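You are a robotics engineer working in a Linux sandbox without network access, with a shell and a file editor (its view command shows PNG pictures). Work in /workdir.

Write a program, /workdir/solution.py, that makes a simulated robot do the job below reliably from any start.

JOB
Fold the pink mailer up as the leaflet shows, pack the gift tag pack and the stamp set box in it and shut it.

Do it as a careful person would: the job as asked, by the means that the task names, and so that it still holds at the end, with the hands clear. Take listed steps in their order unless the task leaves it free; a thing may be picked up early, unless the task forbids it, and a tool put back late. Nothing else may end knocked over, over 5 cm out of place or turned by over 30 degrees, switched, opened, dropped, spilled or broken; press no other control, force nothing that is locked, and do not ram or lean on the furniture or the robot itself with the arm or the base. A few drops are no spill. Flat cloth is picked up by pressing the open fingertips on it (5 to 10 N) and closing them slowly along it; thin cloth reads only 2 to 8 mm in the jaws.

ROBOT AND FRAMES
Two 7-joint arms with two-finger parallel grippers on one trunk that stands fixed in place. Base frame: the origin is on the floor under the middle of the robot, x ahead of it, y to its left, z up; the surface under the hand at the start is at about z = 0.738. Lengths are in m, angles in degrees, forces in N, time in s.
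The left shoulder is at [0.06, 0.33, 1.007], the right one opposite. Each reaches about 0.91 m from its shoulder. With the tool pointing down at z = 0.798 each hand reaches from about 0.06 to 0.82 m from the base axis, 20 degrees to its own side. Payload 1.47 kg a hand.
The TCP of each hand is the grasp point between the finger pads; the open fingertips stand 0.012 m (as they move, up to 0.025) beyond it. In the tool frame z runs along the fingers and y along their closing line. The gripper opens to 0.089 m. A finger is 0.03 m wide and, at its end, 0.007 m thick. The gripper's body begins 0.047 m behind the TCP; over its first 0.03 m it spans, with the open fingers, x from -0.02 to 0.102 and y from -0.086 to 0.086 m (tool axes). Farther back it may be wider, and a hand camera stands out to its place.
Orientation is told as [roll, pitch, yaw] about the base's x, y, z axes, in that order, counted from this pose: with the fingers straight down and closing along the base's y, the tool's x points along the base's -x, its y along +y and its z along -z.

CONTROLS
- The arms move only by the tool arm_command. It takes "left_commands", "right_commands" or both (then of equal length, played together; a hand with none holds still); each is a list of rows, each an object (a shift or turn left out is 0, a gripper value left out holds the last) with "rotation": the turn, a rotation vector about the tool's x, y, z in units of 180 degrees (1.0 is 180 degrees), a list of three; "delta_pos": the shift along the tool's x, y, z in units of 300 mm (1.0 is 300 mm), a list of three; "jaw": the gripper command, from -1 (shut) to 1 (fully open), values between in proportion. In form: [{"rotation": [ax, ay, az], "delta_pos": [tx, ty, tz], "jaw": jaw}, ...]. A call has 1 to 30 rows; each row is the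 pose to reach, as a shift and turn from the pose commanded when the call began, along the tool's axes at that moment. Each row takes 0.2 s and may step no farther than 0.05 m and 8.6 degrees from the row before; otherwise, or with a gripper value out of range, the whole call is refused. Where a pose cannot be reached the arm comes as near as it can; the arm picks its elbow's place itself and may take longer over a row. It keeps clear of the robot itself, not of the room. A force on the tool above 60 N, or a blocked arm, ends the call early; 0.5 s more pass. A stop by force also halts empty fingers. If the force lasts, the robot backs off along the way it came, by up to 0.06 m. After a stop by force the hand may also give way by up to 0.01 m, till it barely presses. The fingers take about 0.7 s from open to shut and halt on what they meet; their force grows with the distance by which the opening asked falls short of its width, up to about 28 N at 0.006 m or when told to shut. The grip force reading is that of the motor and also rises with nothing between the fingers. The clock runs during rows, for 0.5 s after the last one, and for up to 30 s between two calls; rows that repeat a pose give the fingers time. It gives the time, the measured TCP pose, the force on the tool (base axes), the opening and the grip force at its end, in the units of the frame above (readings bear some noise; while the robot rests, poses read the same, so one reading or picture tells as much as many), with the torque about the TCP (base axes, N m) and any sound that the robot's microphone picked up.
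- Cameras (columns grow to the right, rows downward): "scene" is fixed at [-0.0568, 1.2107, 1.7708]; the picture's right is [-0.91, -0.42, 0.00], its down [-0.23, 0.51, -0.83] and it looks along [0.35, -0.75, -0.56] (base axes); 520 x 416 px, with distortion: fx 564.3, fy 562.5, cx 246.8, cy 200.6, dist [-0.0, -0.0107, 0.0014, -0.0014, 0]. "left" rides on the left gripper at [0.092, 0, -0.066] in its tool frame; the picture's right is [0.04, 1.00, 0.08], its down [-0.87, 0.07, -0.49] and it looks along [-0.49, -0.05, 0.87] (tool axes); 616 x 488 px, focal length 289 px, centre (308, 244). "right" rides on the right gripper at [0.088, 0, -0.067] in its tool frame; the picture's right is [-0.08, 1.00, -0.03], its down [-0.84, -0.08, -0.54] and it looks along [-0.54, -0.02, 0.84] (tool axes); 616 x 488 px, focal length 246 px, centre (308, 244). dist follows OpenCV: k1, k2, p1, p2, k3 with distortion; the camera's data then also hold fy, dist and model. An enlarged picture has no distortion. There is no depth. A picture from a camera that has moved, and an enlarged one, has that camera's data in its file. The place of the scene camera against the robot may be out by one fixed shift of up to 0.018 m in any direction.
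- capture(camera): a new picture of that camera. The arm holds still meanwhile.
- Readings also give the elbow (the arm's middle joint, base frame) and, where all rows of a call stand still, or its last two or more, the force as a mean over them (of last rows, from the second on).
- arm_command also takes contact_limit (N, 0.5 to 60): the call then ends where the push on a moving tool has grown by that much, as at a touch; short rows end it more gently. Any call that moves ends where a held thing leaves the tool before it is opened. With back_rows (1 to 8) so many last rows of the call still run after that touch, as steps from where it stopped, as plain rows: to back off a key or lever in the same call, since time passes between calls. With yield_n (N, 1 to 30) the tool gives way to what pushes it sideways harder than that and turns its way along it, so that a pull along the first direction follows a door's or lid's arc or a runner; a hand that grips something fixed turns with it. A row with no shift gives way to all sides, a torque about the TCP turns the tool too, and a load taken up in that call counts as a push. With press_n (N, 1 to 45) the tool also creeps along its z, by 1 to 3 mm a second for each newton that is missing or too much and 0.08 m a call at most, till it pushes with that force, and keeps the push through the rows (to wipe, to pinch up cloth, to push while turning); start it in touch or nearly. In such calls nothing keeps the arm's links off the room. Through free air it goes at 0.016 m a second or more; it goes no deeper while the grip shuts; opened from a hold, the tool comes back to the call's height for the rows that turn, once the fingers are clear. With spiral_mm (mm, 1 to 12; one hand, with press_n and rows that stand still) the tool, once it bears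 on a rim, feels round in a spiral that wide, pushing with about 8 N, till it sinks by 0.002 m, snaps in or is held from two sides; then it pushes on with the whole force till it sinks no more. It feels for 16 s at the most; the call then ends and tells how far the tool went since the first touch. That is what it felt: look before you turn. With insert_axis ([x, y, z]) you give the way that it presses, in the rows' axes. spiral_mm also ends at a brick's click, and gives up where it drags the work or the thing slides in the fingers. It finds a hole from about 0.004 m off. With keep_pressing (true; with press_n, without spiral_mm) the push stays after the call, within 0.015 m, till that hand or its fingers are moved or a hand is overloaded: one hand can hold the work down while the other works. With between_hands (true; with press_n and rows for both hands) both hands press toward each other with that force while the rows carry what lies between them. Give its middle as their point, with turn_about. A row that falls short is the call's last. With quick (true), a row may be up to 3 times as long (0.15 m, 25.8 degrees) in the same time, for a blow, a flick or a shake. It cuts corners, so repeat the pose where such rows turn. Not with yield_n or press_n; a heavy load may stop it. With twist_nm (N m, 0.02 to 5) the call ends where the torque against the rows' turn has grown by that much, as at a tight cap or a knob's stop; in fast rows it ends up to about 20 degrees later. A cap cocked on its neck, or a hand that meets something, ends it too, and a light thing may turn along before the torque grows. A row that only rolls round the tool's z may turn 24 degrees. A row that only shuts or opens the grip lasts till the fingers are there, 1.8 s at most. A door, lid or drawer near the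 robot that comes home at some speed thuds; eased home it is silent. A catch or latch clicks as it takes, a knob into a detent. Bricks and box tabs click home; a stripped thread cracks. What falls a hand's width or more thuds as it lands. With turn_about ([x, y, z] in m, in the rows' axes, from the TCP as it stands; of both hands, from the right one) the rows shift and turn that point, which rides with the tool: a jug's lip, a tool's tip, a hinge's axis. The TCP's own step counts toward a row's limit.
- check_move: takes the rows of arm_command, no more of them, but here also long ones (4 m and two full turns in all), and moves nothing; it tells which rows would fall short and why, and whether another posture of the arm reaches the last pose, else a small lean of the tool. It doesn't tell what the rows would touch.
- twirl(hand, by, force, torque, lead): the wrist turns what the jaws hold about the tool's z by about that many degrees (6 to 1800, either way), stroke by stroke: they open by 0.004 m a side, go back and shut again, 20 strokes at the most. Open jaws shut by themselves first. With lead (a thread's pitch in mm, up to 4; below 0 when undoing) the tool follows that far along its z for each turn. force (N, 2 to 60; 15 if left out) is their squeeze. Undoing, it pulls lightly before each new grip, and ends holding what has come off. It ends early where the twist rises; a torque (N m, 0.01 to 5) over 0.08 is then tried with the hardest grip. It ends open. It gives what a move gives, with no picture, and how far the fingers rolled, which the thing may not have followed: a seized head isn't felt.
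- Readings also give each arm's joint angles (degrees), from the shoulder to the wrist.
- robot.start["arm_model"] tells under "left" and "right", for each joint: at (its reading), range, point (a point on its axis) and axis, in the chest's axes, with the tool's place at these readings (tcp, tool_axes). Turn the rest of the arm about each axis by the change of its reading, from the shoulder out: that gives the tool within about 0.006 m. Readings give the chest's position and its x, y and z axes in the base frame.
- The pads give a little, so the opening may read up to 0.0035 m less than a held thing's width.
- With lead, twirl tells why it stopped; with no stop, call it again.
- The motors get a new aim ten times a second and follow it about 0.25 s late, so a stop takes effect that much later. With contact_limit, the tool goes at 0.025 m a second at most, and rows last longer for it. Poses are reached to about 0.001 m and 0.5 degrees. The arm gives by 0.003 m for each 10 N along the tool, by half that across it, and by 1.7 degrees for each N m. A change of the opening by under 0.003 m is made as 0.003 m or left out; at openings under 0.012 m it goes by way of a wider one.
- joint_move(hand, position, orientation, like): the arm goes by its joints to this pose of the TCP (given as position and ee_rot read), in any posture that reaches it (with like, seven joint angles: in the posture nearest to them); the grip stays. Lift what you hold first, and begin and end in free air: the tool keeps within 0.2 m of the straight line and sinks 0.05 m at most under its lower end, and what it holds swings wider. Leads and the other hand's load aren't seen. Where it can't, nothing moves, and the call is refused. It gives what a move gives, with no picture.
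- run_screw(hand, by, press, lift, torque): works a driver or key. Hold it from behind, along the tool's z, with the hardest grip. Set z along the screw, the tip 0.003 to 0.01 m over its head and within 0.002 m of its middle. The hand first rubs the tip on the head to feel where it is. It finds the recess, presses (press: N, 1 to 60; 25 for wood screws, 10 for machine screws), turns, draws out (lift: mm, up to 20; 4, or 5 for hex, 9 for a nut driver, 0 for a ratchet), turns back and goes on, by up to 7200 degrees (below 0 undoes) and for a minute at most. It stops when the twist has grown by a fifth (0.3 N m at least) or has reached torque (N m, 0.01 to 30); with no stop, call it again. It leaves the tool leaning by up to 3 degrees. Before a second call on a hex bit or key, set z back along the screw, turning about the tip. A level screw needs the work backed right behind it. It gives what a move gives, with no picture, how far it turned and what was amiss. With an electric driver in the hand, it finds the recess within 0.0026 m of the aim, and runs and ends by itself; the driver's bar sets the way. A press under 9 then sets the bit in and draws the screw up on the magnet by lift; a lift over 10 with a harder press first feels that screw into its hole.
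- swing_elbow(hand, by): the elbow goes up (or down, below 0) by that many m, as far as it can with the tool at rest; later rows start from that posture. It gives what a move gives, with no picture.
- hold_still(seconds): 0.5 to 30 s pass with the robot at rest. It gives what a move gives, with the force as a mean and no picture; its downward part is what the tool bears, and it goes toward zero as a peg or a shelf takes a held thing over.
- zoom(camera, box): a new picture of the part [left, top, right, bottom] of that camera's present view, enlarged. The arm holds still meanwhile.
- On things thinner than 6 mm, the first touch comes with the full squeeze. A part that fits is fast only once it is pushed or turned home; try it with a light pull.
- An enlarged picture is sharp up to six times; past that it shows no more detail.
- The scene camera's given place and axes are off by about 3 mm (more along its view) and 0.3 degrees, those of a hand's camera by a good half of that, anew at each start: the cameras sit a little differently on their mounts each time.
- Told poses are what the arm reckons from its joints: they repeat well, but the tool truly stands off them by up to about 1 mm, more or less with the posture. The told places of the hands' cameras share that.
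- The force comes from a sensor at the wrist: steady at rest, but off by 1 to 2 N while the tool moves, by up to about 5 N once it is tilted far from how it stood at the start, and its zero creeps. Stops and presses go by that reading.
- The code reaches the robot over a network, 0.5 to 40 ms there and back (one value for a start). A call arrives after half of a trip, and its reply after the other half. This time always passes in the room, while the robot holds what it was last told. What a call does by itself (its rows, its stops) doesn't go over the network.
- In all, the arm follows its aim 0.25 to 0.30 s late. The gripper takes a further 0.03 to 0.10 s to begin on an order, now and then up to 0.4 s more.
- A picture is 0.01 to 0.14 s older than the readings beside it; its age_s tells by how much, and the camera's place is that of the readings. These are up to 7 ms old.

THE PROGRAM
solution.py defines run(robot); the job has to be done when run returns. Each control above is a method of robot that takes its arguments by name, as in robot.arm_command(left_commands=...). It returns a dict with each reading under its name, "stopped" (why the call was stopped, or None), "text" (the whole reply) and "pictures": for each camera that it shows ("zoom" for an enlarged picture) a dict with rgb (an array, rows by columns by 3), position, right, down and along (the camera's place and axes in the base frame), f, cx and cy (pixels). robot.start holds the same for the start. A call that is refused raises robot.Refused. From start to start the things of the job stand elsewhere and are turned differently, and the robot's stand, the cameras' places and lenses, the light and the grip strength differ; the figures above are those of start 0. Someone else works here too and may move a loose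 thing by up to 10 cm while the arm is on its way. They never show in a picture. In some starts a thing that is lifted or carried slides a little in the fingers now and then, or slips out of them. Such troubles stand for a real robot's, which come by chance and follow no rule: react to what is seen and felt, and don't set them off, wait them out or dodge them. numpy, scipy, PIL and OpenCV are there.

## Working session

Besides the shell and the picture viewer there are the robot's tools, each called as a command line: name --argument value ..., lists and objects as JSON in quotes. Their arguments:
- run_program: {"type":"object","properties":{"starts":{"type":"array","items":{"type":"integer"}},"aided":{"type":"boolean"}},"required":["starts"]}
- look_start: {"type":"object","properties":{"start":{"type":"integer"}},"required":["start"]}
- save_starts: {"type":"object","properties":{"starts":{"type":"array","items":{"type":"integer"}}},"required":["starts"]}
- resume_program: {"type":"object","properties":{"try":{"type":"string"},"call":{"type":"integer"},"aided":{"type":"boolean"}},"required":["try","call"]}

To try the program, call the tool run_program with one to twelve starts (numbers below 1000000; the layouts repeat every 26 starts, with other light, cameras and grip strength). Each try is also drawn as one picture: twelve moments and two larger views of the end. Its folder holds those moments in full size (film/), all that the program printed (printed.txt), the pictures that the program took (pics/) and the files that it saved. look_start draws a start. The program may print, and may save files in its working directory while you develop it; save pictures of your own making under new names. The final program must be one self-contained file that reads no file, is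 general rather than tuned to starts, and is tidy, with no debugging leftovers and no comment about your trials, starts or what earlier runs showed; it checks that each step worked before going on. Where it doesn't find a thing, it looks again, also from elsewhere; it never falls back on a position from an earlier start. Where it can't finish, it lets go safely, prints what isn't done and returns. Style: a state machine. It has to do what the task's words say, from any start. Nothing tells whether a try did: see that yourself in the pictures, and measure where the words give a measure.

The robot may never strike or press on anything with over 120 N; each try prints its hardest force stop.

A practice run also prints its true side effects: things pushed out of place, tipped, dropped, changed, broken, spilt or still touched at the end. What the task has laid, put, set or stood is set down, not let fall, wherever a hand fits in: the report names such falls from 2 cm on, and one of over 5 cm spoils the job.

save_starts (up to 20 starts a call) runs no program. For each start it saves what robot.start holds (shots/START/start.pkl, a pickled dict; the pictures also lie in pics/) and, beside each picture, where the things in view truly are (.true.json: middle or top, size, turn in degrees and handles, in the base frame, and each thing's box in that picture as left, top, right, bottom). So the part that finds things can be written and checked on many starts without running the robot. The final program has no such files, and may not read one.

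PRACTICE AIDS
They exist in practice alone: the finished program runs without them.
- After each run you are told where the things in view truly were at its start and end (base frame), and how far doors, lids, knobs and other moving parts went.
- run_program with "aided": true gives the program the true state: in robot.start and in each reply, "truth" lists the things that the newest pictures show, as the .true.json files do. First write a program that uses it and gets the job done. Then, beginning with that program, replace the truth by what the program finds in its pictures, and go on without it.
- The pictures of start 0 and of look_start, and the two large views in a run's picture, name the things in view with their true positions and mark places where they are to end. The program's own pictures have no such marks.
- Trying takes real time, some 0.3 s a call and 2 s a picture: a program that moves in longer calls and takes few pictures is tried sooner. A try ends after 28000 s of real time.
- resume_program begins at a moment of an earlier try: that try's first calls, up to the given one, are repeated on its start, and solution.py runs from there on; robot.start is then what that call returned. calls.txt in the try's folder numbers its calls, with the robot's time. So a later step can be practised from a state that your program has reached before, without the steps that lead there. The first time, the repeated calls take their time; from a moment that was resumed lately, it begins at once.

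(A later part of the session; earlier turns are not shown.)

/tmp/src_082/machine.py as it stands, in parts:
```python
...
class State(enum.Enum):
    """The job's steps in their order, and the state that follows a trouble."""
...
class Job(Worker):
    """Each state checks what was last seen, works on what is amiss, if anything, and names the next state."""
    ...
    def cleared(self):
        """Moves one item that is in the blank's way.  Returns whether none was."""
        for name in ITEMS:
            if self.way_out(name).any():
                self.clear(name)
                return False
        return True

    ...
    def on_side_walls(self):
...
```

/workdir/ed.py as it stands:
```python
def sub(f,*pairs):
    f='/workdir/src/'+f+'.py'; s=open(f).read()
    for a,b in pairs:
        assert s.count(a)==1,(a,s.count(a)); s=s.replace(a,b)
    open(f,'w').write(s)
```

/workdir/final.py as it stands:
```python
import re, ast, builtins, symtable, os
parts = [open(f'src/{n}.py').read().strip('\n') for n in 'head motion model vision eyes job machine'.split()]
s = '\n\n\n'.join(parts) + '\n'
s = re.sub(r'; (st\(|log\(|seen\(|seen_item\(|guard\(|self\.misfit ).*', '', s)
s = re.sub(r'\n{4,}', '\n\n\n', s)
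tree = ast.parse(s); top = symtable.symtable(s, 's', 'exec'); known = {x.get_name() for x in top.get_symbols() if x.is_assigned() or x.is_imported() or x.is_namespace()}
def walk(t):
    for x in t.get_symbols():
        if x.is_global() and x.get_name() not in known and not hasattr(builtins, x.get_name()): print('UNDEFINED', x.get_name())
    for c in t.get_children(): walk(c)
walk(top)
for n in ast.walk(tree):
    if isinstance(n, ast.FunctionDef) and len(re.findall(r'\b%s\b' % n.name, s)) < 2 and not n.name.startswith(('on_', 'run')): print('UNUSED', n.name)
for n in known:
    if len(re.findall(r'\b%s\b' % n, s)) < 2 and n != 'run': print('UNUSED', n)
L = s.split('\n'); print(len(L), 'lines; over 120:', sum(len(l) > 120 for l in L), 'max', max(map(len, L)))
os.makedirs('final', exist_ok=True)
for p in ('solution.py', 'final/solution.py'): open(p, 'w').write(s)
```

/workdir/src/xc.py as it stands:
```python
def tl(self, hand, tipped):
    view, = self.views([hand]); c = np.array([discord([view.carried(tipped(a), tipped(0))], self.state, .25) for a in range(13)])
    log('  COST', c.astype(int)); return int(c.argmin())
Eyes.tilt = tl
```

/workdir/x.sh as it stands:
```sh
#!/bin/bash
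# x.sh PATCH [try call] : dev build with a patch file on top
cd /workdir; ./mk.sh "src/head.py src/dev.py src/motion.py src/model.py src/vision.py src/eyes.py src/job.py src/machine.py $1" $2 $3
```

```bash
cd /workdir && sed -n '/RESUMED/,$p' runs/086_start95/log.txt | grep -E "COST|TILT|TROUBLE|lifted|pressed|EXC" | cut -c1-150
```

```text
#152 226s lifted L:F(-0 -1 0)e(-3 1 -0) M(513 24 759) 13 t9 row=8
  COST [ 540  391  219   68   39  242  482  743  937 1072 1206 1375 1500]
  TILT 4
#154 232s TROUBLE roll_side_wall>reach_under: the mailer has turned in the fingers M(513 21 746) 13 t0 bw=86 fw=88 lbe=81 lfe=86 liw=0 low=0 lwt=0 lid
#180 268s lifted M(511 23 760) 13 t9 row=8
  COST [1351 1261 1146 1035  899  740  551  330  111   56  266  383  559]
  TILT 9
#182 269s lifted M(511 23 760) 13 t9
  COST [1186 1053  937  806  682  580  482  343  162   41  177  361  492]
  TILT 9
#196 294s pressed 64 L:F(-2 -3 16)e(0 0 0) R:F(2 2 -3)e(2 0 -1) M(512 24 746) 13 t0 liw=89 lwt=91
#213 316s lifted M(492 97 761) 15 t9
  COST [1440 1373 1284 1198 1102  980  854  717  553  401  378  512  595]
  TILT 10
#215 317s lifted M(491 99 761) 14 t9
  COST [904 818 731 651 567 495 445 366 258 137 120 200 270]
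  TILT 10
#225 333s pressed 65 L:F(-1 1 0)e(-1 0 0) R:F(1 -4 16)e(0 0 0) M(492 98 746) 15 t0 riw=96 rwt=84
EXC RuntimeError('stop') ['run:1551', 'run:1502', 'stop:1517']
```

```bash
cd /workdir; ./x.sh src/xc.py
```

```text
(no output)
```

run_program --starts '[86]' --aided true

```text
start 86: the program ran to its end; ended at 445 s after 300 calls; force stops 0; side effects: none; picture: runs/087_start86/film.png
truly, at the start (base frame, m): pink mailer middle [0.6, 0.195, 0.736], turned 168.0 degrees; gift tag pack middle [0.516, 0.436, 0.743], turned -143.0 degrees; pink mailer inside top [0.599, 0.192, 0.738], turned 168.0 degrees; stamp set box middle [0.684, -0.16, 0.743], turned 4.0 degrees; pink mailer right inner wall middle [0.417, 0.233, 0.736], turned to 0.0 degrees (shut 90.0, open 0.0); pink mailer right wall top middle [0.45, 0.226, 0.736], turned to 0.0 degrees (shut 90.0, open 0.0); pink mailer right outer wall middle [0.483, 0.219, 0.736], turned to -0.0 degrees (shut 90.0, open 0.0); pink mailer right front ear middle [0.51, 0.299, 0.736], turned to -0.0 degrees (shut 90.0, open 0.0); pink mailer right back ear middle [0.476, 0.136, 0.736], turned to 0.0 degrees (shut 90.0, open 0.0); pink mailer front wall middle [0.616, 0.278, 0.736], turned to 0.0 degrees (shut 90.0, open 0.0); pink mailer right lid wing middle [0.468, 0.051, 0.736], turned to 0.0 degrees (shut 90.0, open 0.0); pink mailer back wall middle [0.583, 0.113, 0.736], turned to -0.0 degrees (shut 90.0, open 0.0)
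truly, at the end (base frame, m): pink mailer left wall top middle [0.507, 0.055, 0.797], turned to 92.7 degrees (shut 90.0, open 0.0); pink mailer right wall top middle [0.482, 0.224, 0.797], turned to 89.5 degrees (shut 90.0, open 0.0); pink mailer left lid wing middle [0.504, 0.065, 0.772], turned to 94.7 degrees (shut 90.0, open 0.0); pink mailer left outer wall middle [0.507, 0.052, 0.767], turned to 89.6 degrees (shut 90.0, open 0.0); pink mailer right lid wing middle [0.483, 0.214, 0.772], turned to 92.9 degrees (shut 90.0, open 0.0); pink mailer right outer wall middle [0.482, 0.227, 0.767], turned to 89.5 degrees (shut 90.0, open 0.0); pink mailer left inner wall middle [0.506, 0.059, 0.767], turned to 86.7 degrees (shut 90.0, open 0.0); pink mailer right inner wall middle [0.483, 0.22, 0.767], turned to 89.8 degrees (shut 90.0, open 0.0); pink mailer lid middle [0.494, 0.139, 0.795], turned to 91.3 degrees (shut 90.0, open 0.0); pink mailer front wall middle [0.548, 0.147, 0.766], turned to 89.2 degrees (shut 90.0, open 0.0); pink mailer back wall middle [0.442, 0.132, 0.767], turned to 91.2 degrees (shut 90.0, open 0.0); pen pot middle [0.758, -0.33, 0.787], turned -117.0 degrees
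truly, parts that move: pink mailer right inner wall turns from 90 (shut) to 0 (open) degrees: 0 at the start, 0 to 108.4 on the way, 89.8 at the end; pink mailer right wall top turns from 90 (shut) to 0 (open) degrees: 0 at the start, 0 to 93.9 on the way, 89.5 at the end; pink mailer right outer wall turns from 90 (shut) to 0 (open) degrees: -0 at the start, -0 to 90.4 on the way, 89.5 at the end; pink mailer right front ear turns from 90 (shut) to 0 (open) degrees: -0 at the start, -34.5 to 154.2 on the way, 89.5 at the end; pink mailer right back ear turns from 90 (shut) to 0 (open) degrees: 0 at the start, -28.1 to 144.8 on the way, 89.5 at the end; pink mailer front wall turns from 90 (shut) to 0 (open) degrees: 0 at the start, 0 to 148.5 on the way, 89.2 at the end; pink mailer right lid wing turns from 90 (shut) to 0 (open) degrees: 0 at the start, 0 to 162.6 on the way, 92.9 at the end; pink mailer back wall turns from 90 (shut) to 0 (open) degrees: -0 at the start, -0 to 148.4 on the way, 91.2 at the end
The mailer is folded, packed and shut.
```

```bash
cd /workdir && grep -E "TILT|TROUBLE|gift|stamp|gripped|s down -?[0-9]|slid |EXC|DONE" runs/087_start86/log.txt | cut -c1-130
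```

```text
#17 23s slid 50 {'right': array([ -71.5, -236. ])} L:F(1 2 7)e(2 1 0) R:F(-4 -2 5)e(0 0 0) M(530 188 736) 122 t0
#30 44s slid 70 {'left': array([182. , -49.5])} L:F(-4 1 5)e(0 0 0) R:F(2 -0 8)e(0 -2 0) M(484 138 736) -170 t0
#40 56s slid -2 {'left': array([175., -50.]), 'right': array([-175.,  -50.])} L:F(-0 2 4)e(0 0 0) R:F(1 3 6)e(0 0 0) M(452 132 736
#68 95s gripped 2.8 M(449 132 736) -171 t0 fw=87 lfe=-16 rfe=-16
#102 152s gripped 2.8 M(597 159 736) 9 t0
#122 181s gripped 2.8 M(485 136 736) 9 t0
  TILT 10
  TILT 10
#168 251s gripped 2.8 M(492 110 736) 8 t0 fw=90
  TILT 9
  TILT 9
  #199 gift  [-294.   77.   -0.] err[-1. -1. -1.] -0 t0
#202 297s gripped 16 L:w47.2 M(487 134 736) 10 t0
slid -0.3 dl 1.5
#208 307s down 4 L:w47.2 M(487 134 736) 10 t0
  #212 gift  [-33.  -6.   3.] err[ 2.  1. -1.] 0 t0
  #220 stamp [323. 144.  -0.] err[-0.  0. -1.] -0 t0
#223 324s gripped 18 R:w47.2 M(487 134 736) 10 t0
slid -1.3 dl 2.4
#229 335s down 3 R:w47.2 M(488 135 736) 10 t0
  #233 stamp [36. -6.  3.] err[ 1.  1. -1.] -0 t0
#240 348s gripped 2.8 M(489 136 736) 9 t0
#244 356s tuck gripped M(508 -4 737) 9 t1 lid=-1
#265 392s gripped 2.8 M(511 -2 736) 8 t0 fw=91
DONE
```

```bash
cd /workdir && sed -n '205,240p' runs/082_start86/calls.txt | awk '{printf "%s:%.1f%s ", $1,$2-p,substr($4,1,1); p=$2}'; echo; sed -n '210,221p' runs/087_start86/calls.txt | awk '{printf "%s:%.1f%s ", $1,$2-p,substr($4,1,1); p=$2}'
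```

```text
205:311.7a 206:0.0c 207:1.6a 208:0.9s 209:1.4j 210:0.0c 211:0.1c 212:2.3a 213:2.4a 214:0.0c 215:1.5a 216:1.3a 217:1.2a 218:1.2a 219:1.1a 220:0.9a 221:0.7a 222:2.3a 223:0.0c 224:0.0c 225:1.5a 226:1.8a 227:0.0c 228:1.6a 229:0.0c 230:0.0c 231:2.5a 232:1.4a 233:1.1a 234:1.2a 235:1.2a 236:0.7a 237:0.8a 238:2.7a 239:0.0c 240:0.0c 
210:310.0a 211:2.2a 212:0.0c 213:1.6a 214:1.1s 215:1.4j 216:0.0c 217:0.0c 218:1.7a 219:1.6a 220:0.0c 221:1.0a 
```

```bash
cd /workdir; cat > /tmp/xs.py <<'EOF'
def stop(self): raise RuntimeError('stop')
Job.on_flaps = stop
EOF
./x.sh /tmp/xs.py 087_start86 217
```

```text
(no output)
```

resume_program --try "082_start86" --call 224 --aided true

```text
start 86: the program ran to its end; ended at 382 s after 35 calls; force stops 0; side effects: none; picture: runs/088_start86/film.png
truly, at the start (base frame, m): pink mailer middle [0.6, 0.195, 0.736], turned 168.0 degrees; gift tag pack middle [0.516, 0.436, 0.743], turned -143.0 degrees; pink mailer inside top [0.599, 0.192, 0.738], turned 168.0 degrees; stamp set box middle [0.684, -0.16, 0.743], turned 4.0 degrees; pink mailer right inner wall middle [0.417, 0.233, 0.736], turned to 0.0 degrees (shut 90.0, open 0.0); pink mailer right wall top middle [0.45, 0.226, 0.736], turned to 0.0 degrees (shut 90.0, open 0.0); pink mailer right outer wall middle [0.483, 0.219, 0.736], turned to -0.0 degrees (shut 90.0, open 0.0); pink mailer right front ear middle [0.51, 0.299, 0.736], turned to -0.0 degrees (shut 90.0, open 0.0); pink mailer right back ear middle [0.476, 0.136, 0.736], turned to 0.0 degrees (shut 90.0, open 0.0); pink mailer front wall middle [0.616, 0.278, 0.736], turned to 0.0 degrees (shut 90.0, open 0.0); pink mailer right lid wing middle [0.468, 0.051, 0.736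], turned to 0.0 degrees (shut 90.0, open 0.0); pink mailer back wall middle [0.583, 0.113, 0.736], turned to -0.0 degrees (shut 90.0, open 0.0)
truly, at the end (base frame, m): pink mailer middle [0.487, 0.134, 0.736], turned 99.0 degrees; gift tag pack middle [0.474, 0.167, 0.746], turned -80.0 degrees; pink mailer inside top [0.483, 0.133, 0.738], turned 99.0 degrees; stamp set box middle [0.484, 0.098, 0.746], turned -80.0 degrees; pink mailer left lid wing middle [0.45, 0.027, 0.85], turned to 1.3 degrees (shut 90.0, open 0.0); pink mailer right lid wing middle [0.418, 0.223, 0.85], turned to 1.3 degrees (shut 90.0, open 0.0); pink mailer tuck flap middle [0.434, 0.125, 0.929], turned to 1.1 degrees (shut 90.0, open 0.0); pink mailer right wall top middle [0.473, 0.218, 0.797], turned to 92.8 degrees (shut 90.0, open 0.0); pink mailer left wall top middle [0.501, 0.05, 0.797], turned to 89.3 degrees (shut 90.0, open 0.0); pink mailer lid middle [0.433, 0.125, 0.85], turned to 0.7 degrees (shut 90.0, open 0.0); pink mailer right outer wall middle [0.473, 0.221, 0.767], turned to 89.5 degrees (shut 90.0, open 0.0); pink mailer left outer wall middle [0.502, 0.046, 0.767], turned to 89.5 degrees (shut 90.0, open 0.0); pink mailer left inner wall middle [0.5, 0.054, 0.767], turned to 90.0 degrees (shut 90.0, open 0.0); pink mailer right inner wall middle [0.474, 0.214, 0.767], turned to 86.5 degrees (shut 90.0, open 0.0); pink mailer right front ear middle [0.503, 0.223, 0.766], turned to 89.5 degrees (shut 90.0, open 0.0); pink mailer left front ear middle [0.531, 0.055, 0.766], turned to 89.5 degrees (shut 90.0, open 0.0)
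truly, parts that move: pink mailer right inner wall turns from 90 (shut) to 0 (open) degrees: 0 at the start, 0 to 103.3 on the way, 86.5 at the end; pink mailer right wall top turns from 90 (shut) to 0 (open) degrees: 0 at the start, 0 to 94 on the way, 92.8 at the end; pink mailer right outer wall turns from 90 (shut) to 0 (open) degrees: -0 at the start, -0 to 90.4 on the way, 89.5 at the end; pink mailer right front ear turns from 90 (shut) to 0 (open) degrees: -0 at the start, -31.6 to 152 on the way, 89.5 at the end; pink mailer right back ear turns from 90 (shut) to 0 (open) degrees: 0 at the start, -35.8 to 145.3 on the way, 89.5 at the end; pink mailer front wall turns from 90 (shut) to 0 (open) degrees: 0 at the start, 0 to 147.9 on the way, 89.3 at the end; pink mailer right lid wing turns from 90 (shut) to 0 (open) degrees: 0 at the start, 0 to 1.3 on the way, 1.3 at the end; pink mailer back wall turns from 90 (shut) to 0 (open) degrees: -0 at the start, -0 to 150.2 on the way, 89.4 at the end
```

```bash
cd /workdir && sed -n '/RESUMED/,$p' runs/088_start86/log.txt | cut -c1-170
```

```text
=== RESUMED
  #220 stamp [339. 220.  -0.] err[ 1. -1. -1.] 1 t0
  #223 stamp [340. 221.  -0.] err[ 1. -0. -1.] 1 t0
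#226 349s gripped 17 R:w48.4 M(486 133 736) 9 t0 liw=86 lwt=93
#228 351s down 0 R:w48.4 M(486 133 736) 9 t0
  #236 stamp [336. 139.  -0.] err[-1.  0. -1.] 0 t0
#239 364s gripped 16 R:w47.6 M(486 133 736) 9 t0
#241 369s above R:w47.2 M(486 133 736) 9 t0 riw=90 rwt=89
slid 0.8 dl -0.2
#245 374s down 4 R:w47.2 M(487 134 736) 9 t0
  #249 stamp [35. -7.  3.] err[ 2.  1. -1.] -0 t0
EXC RuntimeError('stop') ['run:1547', 'run:1502', 'stop:1513']
ARM l u476 z404 j3 157 j4 173 j5 83 j7 129
ARM r u414 z388 j3 29 j4 141 j5 79 j7 107
real time 43
```

```bash
cd /workdir && python3 - <<'EOF'
from ed import sub
sub('machine',("""    def on_side_walls(self):
""","""    def on_side_walls(self):
        if not self.cleared():
            return State.SIDE_WALLS
"""))
EOF
cat > /tmp/xs.py <<'EOF'
def stop(self): raise RuntimeError('stop')
Job.on_pack = stop
EOF
./x.sh /tmp/xs.py 083_start95 152
```

```text
(no output)
```

resume_program --try "082_start95" --call 152 --aided true

```text
start 95: the program ran to its end; ended at 347 s after 84 calls; force stops 0; side effects: swap box front is still touched; picture: runs/089_start95/film.png
truly, at the start (base frame, m): pink mailer middle [0.59, 0.117, 0.746], turned -159.0 degrees; gift tag pack middle [0.55, 0.389, 0.753], turned 60.0 degrees; pink mailer inside top [0.591, 0.113, 0.747], turned -159.0 degrees; stamp set box middle [0.598, -0.204, 0.753], turned -79.0 degrees; pink mailer front wall middle [0.56, 0.195, 0.746], turned to 0.0 degrees (shut 90.0, open 0.0); water mister middle [0.414, 0.534, 0.857], turned -112.0 degrees; pink mailer right front ear middle [0.459, 0.156, 0.746], turned to -0.0 degrees (shut 90.0, open 0.0); pink mailer right inner wall middle [0.416, 0.05, 0.746], turned to 0.0 degrees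 (shut 90.0, open 0.0); pink mailer right wall top middle [0.447, 0.062, 0.746], turned to 0.0 degrees (shut 90.0, open 0.0); pink mailer right back ear middle [0.518, 0.0, 0.746], turned to 0.0 degrees (shut 90.0, open 0.0); pink mailer left front ear middle [0.662, 0.233, 0.746], turned to -0.0 degrees (shut 90.0, open 0.0); pink mailer right outer wall middle [0.479, 0.074, 0.746], turned to -0.0 degrees (shut 90.0, open 0.0); pink mailer right lid wing middle [0.557, -0.076, 0.746], turned to 0.0 degrees (shut 90.0, open 0.0); pink mailer left outer wall middle [0.701, 0.159, 0.746], turned to -0.0 degrees (shut 90.0, open 0.0); plastic cup middle [0.58, 0.575, 0.794], turned 42.0 degrees; pink mailer left wall top middle [0.733, 0.171, 0.746], turned to 0.0 degrees (shut 90.0, open 0.0)
truly, at the end (base frame, m): pink mailer middle [0.492, 0.094, 0.747], turned 105.0 degrees; gift tag pack middle [0.55, 0.389, 0.753], turned 60.0 degrees; pink mailer inside top [0.488, 0.093, 0.748], turned 105.0 degrees; stamp set box middle [0.601, -0.21, 0.753], turned -80.0 degrees; pink mailer front wall middle [0.545, 0.108, 0.776], turned to 88.8 degrees (shut 90.0, open 0.0); pink mailer right front ear middle [0.5, 0.185, 0.776], turned to 89.5 degrees (shut 90.0, open 0.0); pink mailer right inner wall middle [0.471, 0.173, 0.777], turned to 87.9 degrees (shut 90.0, open 0.0); pink mailer right wall top middle [0.471, 0.177, 0.807], turned to 91.5 degrees (shut 90.0, open 0.0); pink mailer right outer wall middle [0.469, 0.18, 0.777], turned to 89.5 degrees (shut 90.0, open 0.0); pink mailer right back ear middle [0.441, 0.169, 0.776], turned to 89.5 degrees (shut 90.0, open 0.0); pink mailer back wall middle [0.439, 0.081, 0.778], turned to 89.3 degrees (shut 90.0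, open 0.0); pink mailer left front ear middle [0.543, 0.02, 0.776], turned to 89.5 degrees (shut 90.0, open 0.0); pink mailer lid middle [0.44, 0.081, 0.861], turned to 1.2 degrees (shut 90.0, open 0.0); pink mailer left wall top middle [0.514, 0.012, 0.808], turned to 92.3 degrees (shut 90.0, open 0.0); pink mailer right lid wing middle [0.415, 0.178, 0.86], turned to 1.3 degrees (shut 90.0, open 0.0); pink mailer left outer wall middle [0.514, 0.009, 0.778], turned to 89.5 degrees (shut 90.0, open 0.0)
truly, parts that move: pink mailer front wall turns from 90 (shut) to 0 (open) degrees: 0 at the start, 0 to 90.2 on the way, 88.8 at the end; pink mailer right front ear turns from 90 (shut) to 0 (open) degrees: -0 at the start, -0 to 90.1 on the way, 89.5 at the end; pink mailer right inner wall turns from 90 (shut) to 0 (open) degrees: 0 at the start, 0 to 108.4 on the way, 87.9 at the end; pink mailer right wall top turns from 90 (shut) to 0 (open) degrees: 0 at the start, 0 to 95.3 on the way, 91.5 at the end; pink mailer right back ear turns from 90 (shut) to 0 (open) degrees: 0 at the start, 0 to 90.1 on the way, 89.5 at the end; pink mailer left front ear turns from 90 (shut) to 0 (open) degrees: -0 at the start, -0 to 90 on the way, 89.5 at the end; pink mailer right outer wall turns from 90 (shut) to 0 (open) degrees: -0 at the start, -0 to 90.4 on the way, 89.5 at the end; pink mailer right lid wing turns from 90 (shut) to 0 (open) degrees: 0 at the start, 0 to 1.3 on the way, 1.3 at the end
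While rolling the side walls: the mailer has turned in the fingers
```

```bash
cd /workdir && sed -n '/RESUMED/,$p' runs/089_start95/log.txt | grep -E "TILT|TROUBLE|gripped|see|gift|stamp|pressed|EXC" | cut -c1-130
```

```text
  TILT 4
#154 232s TROUBLE roll_side_wall>reach_under: the mailer has turned in the fingers M(513 21 746) 13 t0 bw=86 fw=88 lbe=81 lfe=86 l
  #171 see low=1/0 lwt=-1/0 liw=-1/0
#181 262s gripped 2.8 R:F(0 0 2)e(-0 1 1) M(515 23 746) 13 t0
  TILT 9
  TILT 8
#202 300s pressed 64 L:F(-2 -4 18)e(0 0 0) R:F(-0 1 4)e(-0 1 0) M(512 23 746) 13 t0 liw=88 lwt=92
#214 314s gripped 2.8 L:F(-0 -0 2)e(-1 0 0) M(513 26 746) 12 t0
  #216 see ERR(1 1 -3) -1
  TILT 10
  TILT 10
#232 342s pressed 64 L:F(-1 2 -1)e(-1 1 -0) R:F(1 -5 15)e(0 0 0) M(493 95 746) 15 t0 riw=87 rwt=93
EXC RuntimeError('stop') ['run:1549', 'run:1504', 'stop:1515']
```

```bash
cd /workdir && python3 final.py | tail -1 && cp solution.py final/solution_090.py; grep -n -E "\b(st|log|seen|seen_item|guard)\(" solution.py
```

```text
1459 lines; over 120: 0 max 120
```

run_program --starts '[98,99,100,101,102,103,104,105,106,107,108,109]'

```text
start 98: the program ran to its end; ended at 454 s after 299 calls; force stops 0; side effects: none; picture: runs/090_start98/film.png
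truly, at the start (base frame, m): pink mailer middle [0.531, -0.15, 0.736], turned 28.0 degrees; gift tag pack middle [0.546, 0.178, 0.744], turned -129.0 degrees; pink mailer inside top [0.529, -0.146, 0.738], turned 28.0 degrees; stamp set box middle [0.451, -0.464, 0.744], turned 78.0 degrees; pink mailer lid middle [0.452, -0.003, 0.736], turned to -0.0 degrees (shut 90.0, open 0.0); pink mailer tuck flap middle [0.414, 0.067, 0.736], turned to -0.0 degrees (shut 90.0, open 0.0); pink mailer right lid wing middle [0.539, 0.045, 0.736], turned to 0.0 degrees (shut 90.0, open 0.0); pink mailer back wall middle [0.491, -0.075, 0.736], turned to -0.0 degrees (shut 90.0, open 0.0); pink mailer left lid wing middle [0.364, -0.049, 0.736], turned to 0.0 degrees (shut 90.0, open 0.0); pink mailer right back ear middle [0.588, -0.025, 0.736], turned to 0.0 degrees (shut 90.0, open 0.0); pink mailer left front ear middle [0.475, -0.275, 0.736], turned to -0.0 degrees (shut 90.0, open 0.0); pink mailer left back ear middle [0.396, -0.128, 0.736], turned to 0.0 degrees (shut 90.0, open 0.0); pink mailer left wall top middle [0.397, -0.222, 0.736], turned to 0.0 degrees (shut 90.0, open 0.0); pink mailer left inner wall middle [0.367, -0.238, 0.736], turned to 0.0 degrees (shut 90.0, open 0.0); pink mailer left outer wall middle [0.427, -0.206, 0.736], turned to -0.0 degrees (shut 90.0, open 0.0); pink mailer right outer wall middle [0.636, -0.094, 0.736], turned to -0.0 degrees (shut 90.0, open 0.0)
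truly, at the end (base frame, m): pink mailer right wall top middle [0.51, -0.022, 0.797], turned to 90.4 degrees (shut 90.0, open 0.0); pink mailer left wall top middle [0.483, -0.19, 0.797], turned to 92.7 degrees (shut 90.0, open 0.0); pink mailer right lid wing middle [0.508, -0.031, 0.773], turned to 93.0 degrees (shut 90.0, open 0.0); pink mailer right outer wall middle [0.511, -0.019, 0.767], turned to 89.5 degrees (shut 90.0, open 0.0); pink mailer left lid wing middle [0.483, -0.181, 0.773], turned to 93.1 degrees (shut 90.0, open 0.0); pink mailer left outer wall middle [0.482, -0.194, 0.767], turned to 89.6 degrees (shut 90.0, open 0.0); pink mailer right inner wall middle [0.51, -0.026, 0.767], turned to 88.9 degrees (shut 90.0, open 0.0); pink mailer left inner wall middle [0.483, -0.187, 0.767], turned to 86.6 degrees (shut 90.0, open 0.0); pink mailer lid middle [0.496, -0.106, 0.795], turned to 91.4 degrees (shut 90.0, open 0.0); pink mailer front wall middle [0.55, -0.115, 0.766], turned to 89.2 degrees (shut 90.0, open 0.0); pink mailer back wall middle [0.444, -0.098, 0.767], turned to 91.2 degrees (shut 90.0, open 0.0); pen pot middle [0.582, 0.421, 0.787], turned 165.0 degrees; mailer leaflet middle [0.895, -0.301, 0.867], turned -88.0 degrees
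truly, parts that move: pink mailer lid turns from 90 (shut) to 0 (open) degrees: -0 at the start, -2.1 to 91.4 on the way, 91.4 at the end; pink mailer tuck flap turns from 90 (shut) to 0 (open) degrees: -0 at the start, -0 to 121.8 on the way, 88.2 at the end; pink mailer right lid wing turns from 90 (shut) to 0 (open) degrees: 0 at the start, 0 to 162.4 on the way, 93 at the end; pink mailer back wall turns from 90 (shut) to 0 (open) degrees: -0 at the start, -0 to 149.4 on the way, 91.2 at the end; pink mailer left lid wing turns from 90 (shut) to 0 (open) degrees: 0 at the start, 0 to 163.6 on the way, 93.1 at the end; pink mailer right back ear turns from 90 (shut) to 0 (open) degrees: 0 at the start, -31.8 to 146.9 on the way, 89.5 at the end; pink mailer left front ear turns from 90 (shut) to 0 (open) degrees: -0 at the start, -27.9 to 152.3 on the way, 89.5 at the end; pink mailer left back ear turns from 90 (shut) to 0 (open) degrees: 0 at the start, -31.8 to 148 on the way, 89.5 at the end
The mailer is folded, packed and shut.

start 99: the program ran to its end; ended at 475 s after 327 calls; force stops 0; side effects: none; picture: runs/090_start99/film.png
truly, at the start (base frame, m): pink mailer middle [0.651, 0.001, 0.734], turned 135.0 degrees; gift tag pack middle [0.515, 0.332, 0.74], turned -46.0 degrees; pink mailer inside top [0.648, -0.002, 0.735], turned 135.0 degrees; stamp set box middle [0.62, -0.322, 0.74], turned 89.0 degrees; pink mailer left lid wing middle [0.603, -0.188, 0.734], turned to 0.0 degrees (shut 90.0, open 0.0); pink mailer tuck flap middle [0.477, -0.174, 0.734], turned to -0.0 degrees (shut 90.0, open 0.0); pink mailer right inner wall middle [0.519, 0.132, 0.734], turned to 0.0 degrees (shut 90.0, open 0.0); pink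 mailer lid middle [0.533, -0.118, 0.734], turned to -0.0 degrees (shut 90.0, open 0.0); pink mailer right wall top middle [0.543, 0.109, 0.734], turned to 0.0 degrees (shut 90.0, open 0.0); pink mailer right outer wall middle [0.567, 0.085, 0.734], turned to -0.0 degrees (shut 90.0, open 0.0); pink mailer right back ear middle [0.516, 0.019, 0.734], turned to 0.0 degrees (shut 90.0, open 0.0); pink mailer left back ear middle [0.67, -0.135, 0.734], turned to 0.0 degrees (shut 90.0, open 0.0); pink mailer back wall middle [0.591, -0.059, 0.734], turned to -0.0 degrees (shut 90.0, open 0.0); pink mailer right front ear middle [0.633, 0.136, 0.734], turned to -0.0 degrees (shut 90.0, open 0.0); pink mailer right lid wing middle [0.462, -0.048, 0.734], turned to 0.0 degrees (shut 90.0, open 0.0); pink mailer left outer wall middle [0.736, -0.083, 0.734], turned to -0.0 degrees (shut 90.0, open 0.0)
truly, at the end (base frame, m): pink mailer right wall top middle [0.52, 0.052, 0.795], turned to 88.9 degrees (shut 90.0, open 0.0); pink mailer left wall top middle [0.527, -0.118, 0.795], turned to 84.5 degrees (shut 90.0, open 0.0); pink mailer right lid wing middle [0.519, 0.042, 0.77], turned to 94.8 degrees (shut 90.0, open 0.0); pink mailer left lid wing middle [0.526, -0.109, 0.77], turned to 91.8 degrees (shut 90.0, open 0.0); pink mailer right outer wall middle [0.519, 0.055, 0.764], turned to 89.5 degrees (shut 90.0, open 0.0); pink mailer left outer wall middle [0.527, -0.121, 0.764], turned to 89.6 degrees (shut 90.0, open 0.0); pink mailer right inner wall middle [0.52, 0.048, 0.765], turned to 90.4 degrees (shut 90.0, open 0.0); pink mailer left inner wall middle [0.527, -0.114, 0.765], turned to 94.8 degrees (shut 90.0, open 0.0); pink mailer lid middle [0.523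, -0.033, 0.792], turned to 91.3 degrees (shut 90.0, open 0.0); pink mailer front wall middle [0.578, -0.031, 0.764], turned to 89.2 degrees (shut 90.0, open 0.0); pink mailer back wall middle [0.47, -0.035, 0.764], turned to 91.2 degrees (shut 90.0, open 0.0)
truly, parts that move: pink mailer left lid wing turns from 90 (shut) to 0 (open) degrees: 0 at the start, 0 to 161.1 on the way, 91.8 at the end; pink mailer tuck flap turns from 90 (shut) to 0 (open) degrees: -0 at the start, -0 to 121.7 on the way, 88.2 at the end; pink mailer right inner wall turns from 90 (shut) to 0 (open) degrees: 0 at the start, 0 to 105.9 on the way, 90.4 at the end; pink mailer lid turns from 90 (shut) to 0 (open) degrees: -0 at the start, -1.8 to 91.3 on the way, 91.3 at the end; pink mailer right wall top turns from 90 (shut) to 0 (open) degrees: 0 at the start, -0.4 to 99.2 on the way, 88.9 at the end; pink mailer right outer wall turns from 90 (shut) to 0 (open) degrees: -0 at the start, -0.1 to 90.4 on the way, 89.5 at the end; pink mailer right back ear turns from 90 (shut) to 0 (open) degrees: 0 at the start, -27.2 to 147 on the way, 89.5 at the end; pink mailer left back ear turns from 90 (shut) to 0 (open) degrees: 0 at the start, -27.2 to 146.1 on the way, 89.5 at the end
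While packing the items: a finger met something beside the gift tag pack
The mailer is folded, packed and shut.

start 100: the program ran to its end; ended at 491 s after 342 calls; force stops 0; side effects: none; picture: runs/090_start100/film.png
truly, at the start (base frame, m): pink mailer middle [0.572, 0.159, 0.733], turned 131.0 degrees; gift tag pack middle [0.494, 0.479, 0.74], turned -62.0 degrees; pink mailer inside top [0.569, 0.156, 0.734], turned 131.0 degrees; stamp set box middle [0.518, -0.175, 0.74], turned -136.0 degrees; pink mailer left lid wing middle [0.512, -0.027, 0.733], turned to 0.0 degrees (shut 90.0, open 0.0); pink mailer tuck flap middle [0.387, -0.004, 0.733], turned to -0.0 degrees (shut 90.0, open 0.0); pink mailer lid middle [0.447, 0.048, 0.733], turned to -0.0 degrees (shut 90.0, open 0.0); pink mailer right inner wall middle [0.449, 0.298, 0.733], turned to 0.0 degrees (shut 90.0, open 0.0); pink mailer right wall top middle [0.471, 0.273, 0.733], turned to 0.0 degrees (shut 90.0, open 0.0); pink mailer left back ear middle [0.582, 0.022, 0.733], turned to 0.0 degrees (shut 90.0, open 0.0); pink mailer right outer wall middle [0.493, 0.248, 0.733], turned to -0.0 degrees (shut 90.0, open 0.0); pink mailer back wall middle [0.509, 0.103, 0.733], turned to -0.0 degrees (shut 90.0, open 0.0); pink mailer right back ear middle [0.438, 0.185, 0.733], turned to 0.0 degrees (shut 90.0, open 0.0); pink mailer right front ear middle [0.563, 0.295, 0.733], turned to -0.0 degrees (shut 90.0, open 0.0); pink mailer right lid wing middle [0.381, 0.122, 0.733], turned to 0.0 degrees (shut 90.0, open 0.0); pen pot middle [0.564, -0.368, 0.783], turned 163.0 degrees
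truly, at the end (base frame, m): pink mailer left wall top middle [0.506, 0.041, 0.794], turned to 92.8 degrees (shut 90.0, open 0.0); pink mailer right wall top middle [0.487, 0.21, 0.794], turned to 86.3 degrees (shut 90.0, open 0.0); pink mailer left lid wing middle [0.504, 0.05, 0.769], turned to 94.7 degrees (shut 90.0, open 0.0); pink mailer left outer wall middle [0.506, 0.037, 0.764], turned to 89.6 degrees (shut 90.0, open 0.0); pink mailer right lid wing middle [0.487, 0.2, 0.769], turned to 93.5 degrees (shut 90.0, open 0.0); pink mailer right outer wall middle [0.487, 0.213, 0.764], turned to 89.6 degrees (shut 90.0, open 0.0); pink mailer left inner wall middle [0.505, 0.044, 0.764], turned to 86.5 degrees (shut 90.0, open 0.0); pink mailer right inner wall middle [0.487, 0.206, 0.764], turned to 93.0 degrees (shut 90.0, open 0.0); pink mailer lid middle [0.496, 0.125, 0.792], turned to 91.4 degrees (shut 90.0, open 0.0); pink mailer front wall middle [0.55, 0.131, 0.763], turned to 89.2 degrees (shut 90.0, open 0.0); pink mailer back wall middle [0.443, 0.119, 0.764], turned to 91.2 degrees (shut 90.0, open 0.0); pen pot middle [0.564, -0.368, 0.783], turned 163.0 degrees; water mister middle [0.378, 0.633, 0.844], turned 62.0 degrees; plastic cup middle [0.574, 0.665, 0.781], turned 143.0 degrees
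truly, parts that move: pink mailer left lid wing turns from 90 (shut) to 0 (open) degrees: 0 at the start, 0 to 165.6 on the way, 94.7 at the end; pink mailer tuck flap turns from 90 (shut) to 0 (open) degrees: -0 at the start, -0 to 121.5 on the way, 88.2 at the end; pink mailer lid turns from 90 (shut) to 0 (open) degrees: -0 at the start, -2.2 to 91.4 on the way, 91.4 at the end; pink mailer right inner wall turns from 90 (shut) to 0 (open) degrees: 0 at the start, 0 to 105.5 on the way, 93 at the end; pink mailer right wall top turns from 90 (shut) to 0 (open) degrees: 0 at the start, 0 to 87.3 on the way, 86.3 at the end; pink mailer left back ear turns from 90 (shut) to 0 (open) degrees: 0 at the start, -23.3 to 142.1 on the way, 89.5 at the end; pink mailer right outer wall turns from 90 (shut) to 0 (open) degrees: -0 at the start, -0 to 90.4 on the way, 89.6 at the end; pink mailer back wall turns from 90 (shut) to 0 (open) degrees: -0 at the start, -0 to 146.4 on the way, 91.2 at the end
While folding the ears in: the mailer has been moved
The mailer is folded, packed and shut.

start 101: the program ran to its end; ended at 467 s after 310 calls; force stops 0; side effects: none; picture: runs/090_start101/film.png
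truly, at the start (base frame, m): pink mailer middle [0.588, -0.069, 0.734], turned 64.0 degrees; gift tag pack middle [0.637, 0.243, 0.741], turned 31.0 degrees; pink mailer inside top [0.584, -0.067, 0.735], turned 64.0 degrees; stamp set box middle [0.474, -0.345, 0.74], turned 69.0 degrees; pink mailer left inner wall middle [0.507, -0.237, 0.734], turned to 0.0 degrees (shut 90.0, open 0.0); pink mailer left wall top middle [0.522, -0.207, 0.734], turned to 0.0 degrees (shut 90.0, open 0.0); pink mailer left back ear middle [0.466, -0.131, 0.734], turned to 0.0 degrees (shut 90.0, open 0.0); pink mailer left lid wing middle [0.393, -0.086, 0.734], turned to 0.0 degrees (shut 90.0, open 0.0); pink mailer left outer wall middle [0.536, -0.176, 0.734], turned to -0.0 degrees (shut 90.0, open 0.0); pink mailer left front ear middle [0.616, -0.203, 0.734], turned to -0.0 degrees (shut 90.0, open 0.0); pink mailer back wall middle [0.511, -0.033, 0.734], turned to -0.0 degrees (shut 90.0, open 0.0); pink mailer lid middle [0.436, 0.003, 0.734], turned to -0.0 degrees (shut 90.0, open 0.0); pink mailer tuck flap middle [0.365, 0.037, 0.734], turned to -0.0 degrees (shut 90.0, open 0.0)
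truly, at the end (base frame, m): pink mailer right wall top middle [0.534, 0.043, 0.795], turned to 87.8 degrees (shut 90.0, open 0.0); pink mailer left wall top middle [0.496, -0.123, 0.795], turned to 91.4 degrees (shut 90.0, open 0.0); pink mailer right lid wing middle [0.531, 0.034, 0.77], turned to 93.6 degrees (shut 90.0, open 0.0); pink mailer left lid wing middle [0.497, -0.113, 0.77], turned to 93.7 degrees (shut 90.0, open 0.0); pink mailer right outer wall middle [0.535, 0.046, 0.765], turned to 89.5 degrees (shut 90.0, open 0.0); pink mailer left outer wall middle [0.495, -0.126, 0.765], turned to 89.6 degrees (shut 90.0, open 0.0); pink mailer right inner wall middle [0.533, 0.039, 0.765], turned to 91.5 degrees (shut 90.0, open 0.0); pink mailer left inner wall middle [0.496, -0.119, 0.765], turned to 87.9 degrees (shut 90.0, open 0.0); pink mailer lid middle [0.514, -0.04, 0.793], turned to 91.4 degrees (shut 90.0, open 0.0); pink mailer front wall middle [0.568, -0.052, 0.764], turned to 89.2 degrees (shut 90.0, open 0.0); pink mailer back wall middle [0.463, -0.028, 0.765], turned to 91.2 degrees (shut 90.0, open 0.0); mailer leaflet middle [0.899, -0.119, 0.865], turned -98.0 degrees
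truly, parts that move: pink mailer left inner wall turns from 90 (shut) to 0 (open) degrees: 0 at the start, 0 to 105.8 on the way, 87.9 at the end; pink mailer left wall top turns from 90 (shut) to 0 (open) degrees: 0 at the start, -0.4 to 98.2 on the way, 91.4 at the end; pink mailer left back ear turns from 90 (shut) to 0 (open) degrees: 0 at the start, -29.7 to 146.5 on the way, 89.5 at the end; pink mailer left lid wing turns from 90 (shut) to 0 (open) degrees: 0 at the start, 0 to 165.4 on the way, 93.7 at the end; pink mailer left outer wall turns from 90 (shut) to 0 (open) degrees: -0 at the start, -0 to 90.4 on the way, 89.6 at the end; pink mailer left front ear turns from 90 (shut) to 0 (open) degrees: -0 at the start, -27.9 to 154.8 on the way, 89.5 at the end; pink mailer back wall turns from 90 (shut) to 0 (open) degrees: -0 at the start, -0 to 148.9 on the way, 91.2 at the end; pink mailer lid turns from 90 (shut) to 0 (open) degrees: -0 at the start, -2 to 91.4 on the way, 91.4 at the end
The mailer is folded, packed and shut.

start 102: the program ran to its end; ended at 448 s after 311 calls; force stops 0; side effects: none; picture: runs/090_start102/film.png
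truly, at the start (base frame, m): pink mailer middle [0.543, 0.072, 0.741], turned -1.0 degrees; gift tag pack middle [0.424, 0.322, 0.748], turned -37.0 degrees; pink mailer inside top [0.543, 0.076, 0.743], turned -1.0 degrees; stamp set box middle [0.534, -0.263, 0.748], turned 135.0 degrees; pink mailer left front ear middle [0.434, -0.01, 0.741], turned to -0.0 degrees (shut 90.0, open 0.0); pink mailer left lid wing middle [0.446, 0.241, 0.741], turned to 0.0 degrees (shut 90.0, open 0.0); pink mailer front wall middle [0.543, -0.012, 0.741], turned to 0.0 degrees (shut 90.0, open 0.0); pink mailer tuck flap middle [0.546, 0.319, 0.741], turned to -0.0 degrees (shut 90.0, open 0.0); pink mailer lid middle [0.545, 0.239, 0.741], turned to -0.0 degrees (shut 90.0, open 0.0); pink mailer left back ear middle [0.436, 0.156, 0.741], turned to 0.0 degrees (shut 90.0, open 0.0); pink mailer left outer wall middle [0.424, 0.073, 0.741], turned to -0.0 degrees (shut 90.0, open 0.0); pink mailer left wall top middle [0.391, 0.074, 0.741], turned to 0.0 degrees (shut 90.0, open 0.0); pink mailer left inner wall middle [0.357, 0.074, 0.741], turned to 0.0 degrees (shut 90.0, open 0.0); pink mailer back wall middle [0.544, 0.157, 0.741], turned to -0.0 degrees (shut 90.0, open 0.0); pink mailer right front ear middle [0.651, -0.012, 0.741], turned to -0.0 degrees (shut 90.0, open 0.0); pink mailer right lid wing middle [0.644, 0.239, 0.741], turned to 0.0 degrees (shut 90.0, open 0.0)
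truly, at the end (base frame, m): pink mailer left wall top middle [0.512, 0.025, 0.803], turned to 88.5 degrees (shut 90.0, open 0.0); pink mailer right wall top middle [0.483, 0.193, 0.803], turned to 86.4 degrees (shut 90.0, open 0.0); pink mailer left lid wing middle [0.51, 0.034, 0.778], turned to 93.4 degrees (shut 90.0, open 0.0); pink mailer left outer wall middle [0.513, 0.022, 0.772], turned to 89.5 degrees (shut 90.0, open 0.0); pink mailer left inner wall middle [0.511, 0.029, 0.773], turned to 90.8 degrees (shut 90.0, open 0.0); pink mailer right lid wing middle [0.484, 0.183, 0.778], turned to 93.3 degrees (shut 90.0, open 0.0); pink mailer right outer wall middle [0.483, 0.196, 0.772], turned to 89.6 degrees (shut 90.0, open 0.0); pink mailer right inner wall middle [0.484, 0.189, 0.773], turned to 92.9 degrees (shut 90.0, open 0.0); pink mailer lid middle [0.497, 0.109, 0.8], turned to 91.3 degrees (shut 90.0, open 0.0); pink mailer front wall middle [0.551, 0.118, 0.772], turned to 89.2 degrees (shut 90.0, open 0.0); pink mailer back wall middle [0.445, 0.1, 0.772], turned to 91.2 degrees (shut 90.0, open 0.0); mailer leaflet middle [0.91, 0.072, 0.873], turned -94.0 degrees
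truly, parts that move: pink mailer left front ear turns from 90 (shut) to 0 (open) degrees: -0 at the start, -27.9 to 151.4 on the way, 89.5 at the end; pink mailer left lid wing turns from 90 (shut) to 0 (open) degrees: 0 at the start, 0 to 167.7 on the way, 93.4 at the end; pink mailer front wall turns from 90 (shut) to 0 (open) degrees: 0 at the start, 0 to 146.8 on the way, 89.2 at the end; pink mailer tuck flap turns from 90 (shut) to 0 (open) degrees: -0 at the start, -0 to 121.3 on the way, 88.3 at the end; pink mailer lid turns from 90 (shut) to 0 (open) degrees: -0 at the start, -2.3 to 91.3 on the way, 91.3 at the end; pink mailer left back ear turns from 90 (shut) to 0 (open) degrees: 0 at the start, -27.1 to 147.8 on the way, 89.5 at the end; pink mailer left outer wall turns from 90 (shut) to 0 (open) degrees: -0 at the start, -0 to 90.4 on the way, 89.5 at the end; pink mailer left wall top turns from 90 (shut) to 0 (open) degrees: 0 at the start, 0 to 99.2 on the way, 88.5 at the end
The mailer is folded, packed and shut.

start 103: the program ran to its end; ended at 425 s after 297 calls; force stops 0; side effects: none; picture: runs/090_start103/film.png
truly, at the start (base frame, m): pink mailer middle [0.57, 0.004, 0.738], turned -140.0 degrees; gift tag pack middle [0.559, -0.259, 0.745], turned -114.0 degrees; pink mailer inside top [0.573, 0.001, 0.74], turned -140.0 degrees; stamp set box middle [0.551, 0.272, 0.745], turned 57.0 degrees; pink mailer front wall middle [0.515, 0.068, 0.738], turned to 0.0 degrees (shut 90.0, open 0.0); pink mailer right front ear middle [0.433, -0.003, 0.738], turned to -0.0 degrees (shut 90.0, open 0.0); pink mailer left front ear middle [0.599, 0.138, 0.738], turned to -0.0 degrees (shut 90.0, open 0.0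); pink mailer right inner wall middle [0.428, -0.117, 0.738], turned to 0.0 degrees (shut 90.0, open 0.0); pink mailer right wall top middle [0.454, -0.095, 0.738], turned to 0.0 degrees (shut 90.0, open 0.0); pink mailer right outer wall middle [0.479, -0.073, 0.738], turned to -0.0 degrees (shut 90.0, open 0.0); pink mailer right back ear middle [0.541, -0.13, 0.738], turned to 0.0 degrees (shut 90.0, open 0.0); pen pot middle [0.432, 0.419, 0.789], turned 124.0 degrees; pink mailer right lid wing middle [0.603, -0.188, 0.738], turned to 0.0 degrees (shut 90.0, open 0.0); pink mailer left outer wall middle [0.661, 0.081, 0.738], turned to -0.0 degrees (shut 90.0, open 0.0); pink mailer left wall top middle [0.686, 0.103, 0.738], turned to 0.0 degrees (shut 90.0, open 0.0); pink mailer back wall middle [0.625, -0.061, 0.738], turned to -0.0 degrees (shut 90.0, open 0.0)
truly, at the end (base frame, m): pink mailer right wall top middle [0.51, 0.056, 0.799], turned to 92.1 degrees (shut 90.0, open 0.0); pink mailer left wall top middle [0.51, -0.115, 0.799], turned to 90.2 degrees (shut 90.0, open 0.0); pink mailer right lid wing middle [0.509, 0.046, 0.774], turned to 94.6 degrees (shut 90.0, open 0.0); pink mailer right outer wall middle [0.51, 0.059, 0.769], turned to 89.6 degrees (shut 90.0, open 0.0); pink mailer left lid wing middle [0.509, -0.105, 0.774], turned to 93.0 degrees (shut 90.0, open 0.0); pink mailer left outer wall middle [0.51, -0.118, 0.769], turned to 89.5 degrees (shut 90.0, open 0.0); pink mailer right inner wall middle [0.51, 0.052, 0.769], turned to 87.2 degrees (shut 90.0, open 0.0); pink mailer left inner wall middle [0.51, -0.111, 0.769], turned to 89.1 degrees (shut 90.0, open 0.0); pink mailer lid middle [0.51, -0.029, 0.797], turned to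 91.4 degrees (shut 90.0, open 0.0); pink mailer front wall middle [0.564, -0.029, 0.768], turned to 89.3 degrees (shut 90.0, open 0.0); pink mailer back wall middle [0.457, -0.029, 0.769], turned to 91.1 degrees (shut 90.0, open 0.0); pen pot middle [0.432, 0.419, 0.789], turned 124.0 degrees; glue bottle middle [0.574, 0.467, 0.824], turned 95.0 degrees
truly, parts that move: pink mailer front wall turns from 90 (shut) to 0 (open) degrees: 0 at the start, 0 to 145.5 on the way, 89.3 at the end; pink mailer right front ear turns from 90 (shut) to 0 (open) degrees: -0 at the start, -25.3 to 152 on the way, 89.5 at the end; pink mailer left front ear turns from 90 (shut) to 0 (open) degrees: -0 at the start, -25.3 to 151.6 on the way, 89.5 at the end; pink mailer right inner wall turns from 90 (shut) to 0 (open) degrees: 0 at the start, 0 to 103 on the way, 87.2 at the end; pink mailer right wall top turns from 90 (shut) to 0 (open) degrees: 0 at the start, -0.4 to 99 on the way, 92.1 at the end; pink mailer right outer wall turns from 90 (shut) to 0 (open) degrees: -0 at the start, -0 to 90.4 on the way, 89.6 at the end; pink mailer right back ear turns from 90 (shut) to 0 (open) degrees: 0 at the start, -27.9 to 147.4 on the way, 89.5 at the end; pink mailer right lid wing turns from 90 (shut) to 0 (open) degrees: 0 at the start, 0 to 167.5 on the way, 94.6 at the end
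The mailer is folded, packed and shut.

start 104: the program ran to its end; ended at 490 s after 328 calls; force stops 0; side effects: none; picture: runs/090_start104/film.png
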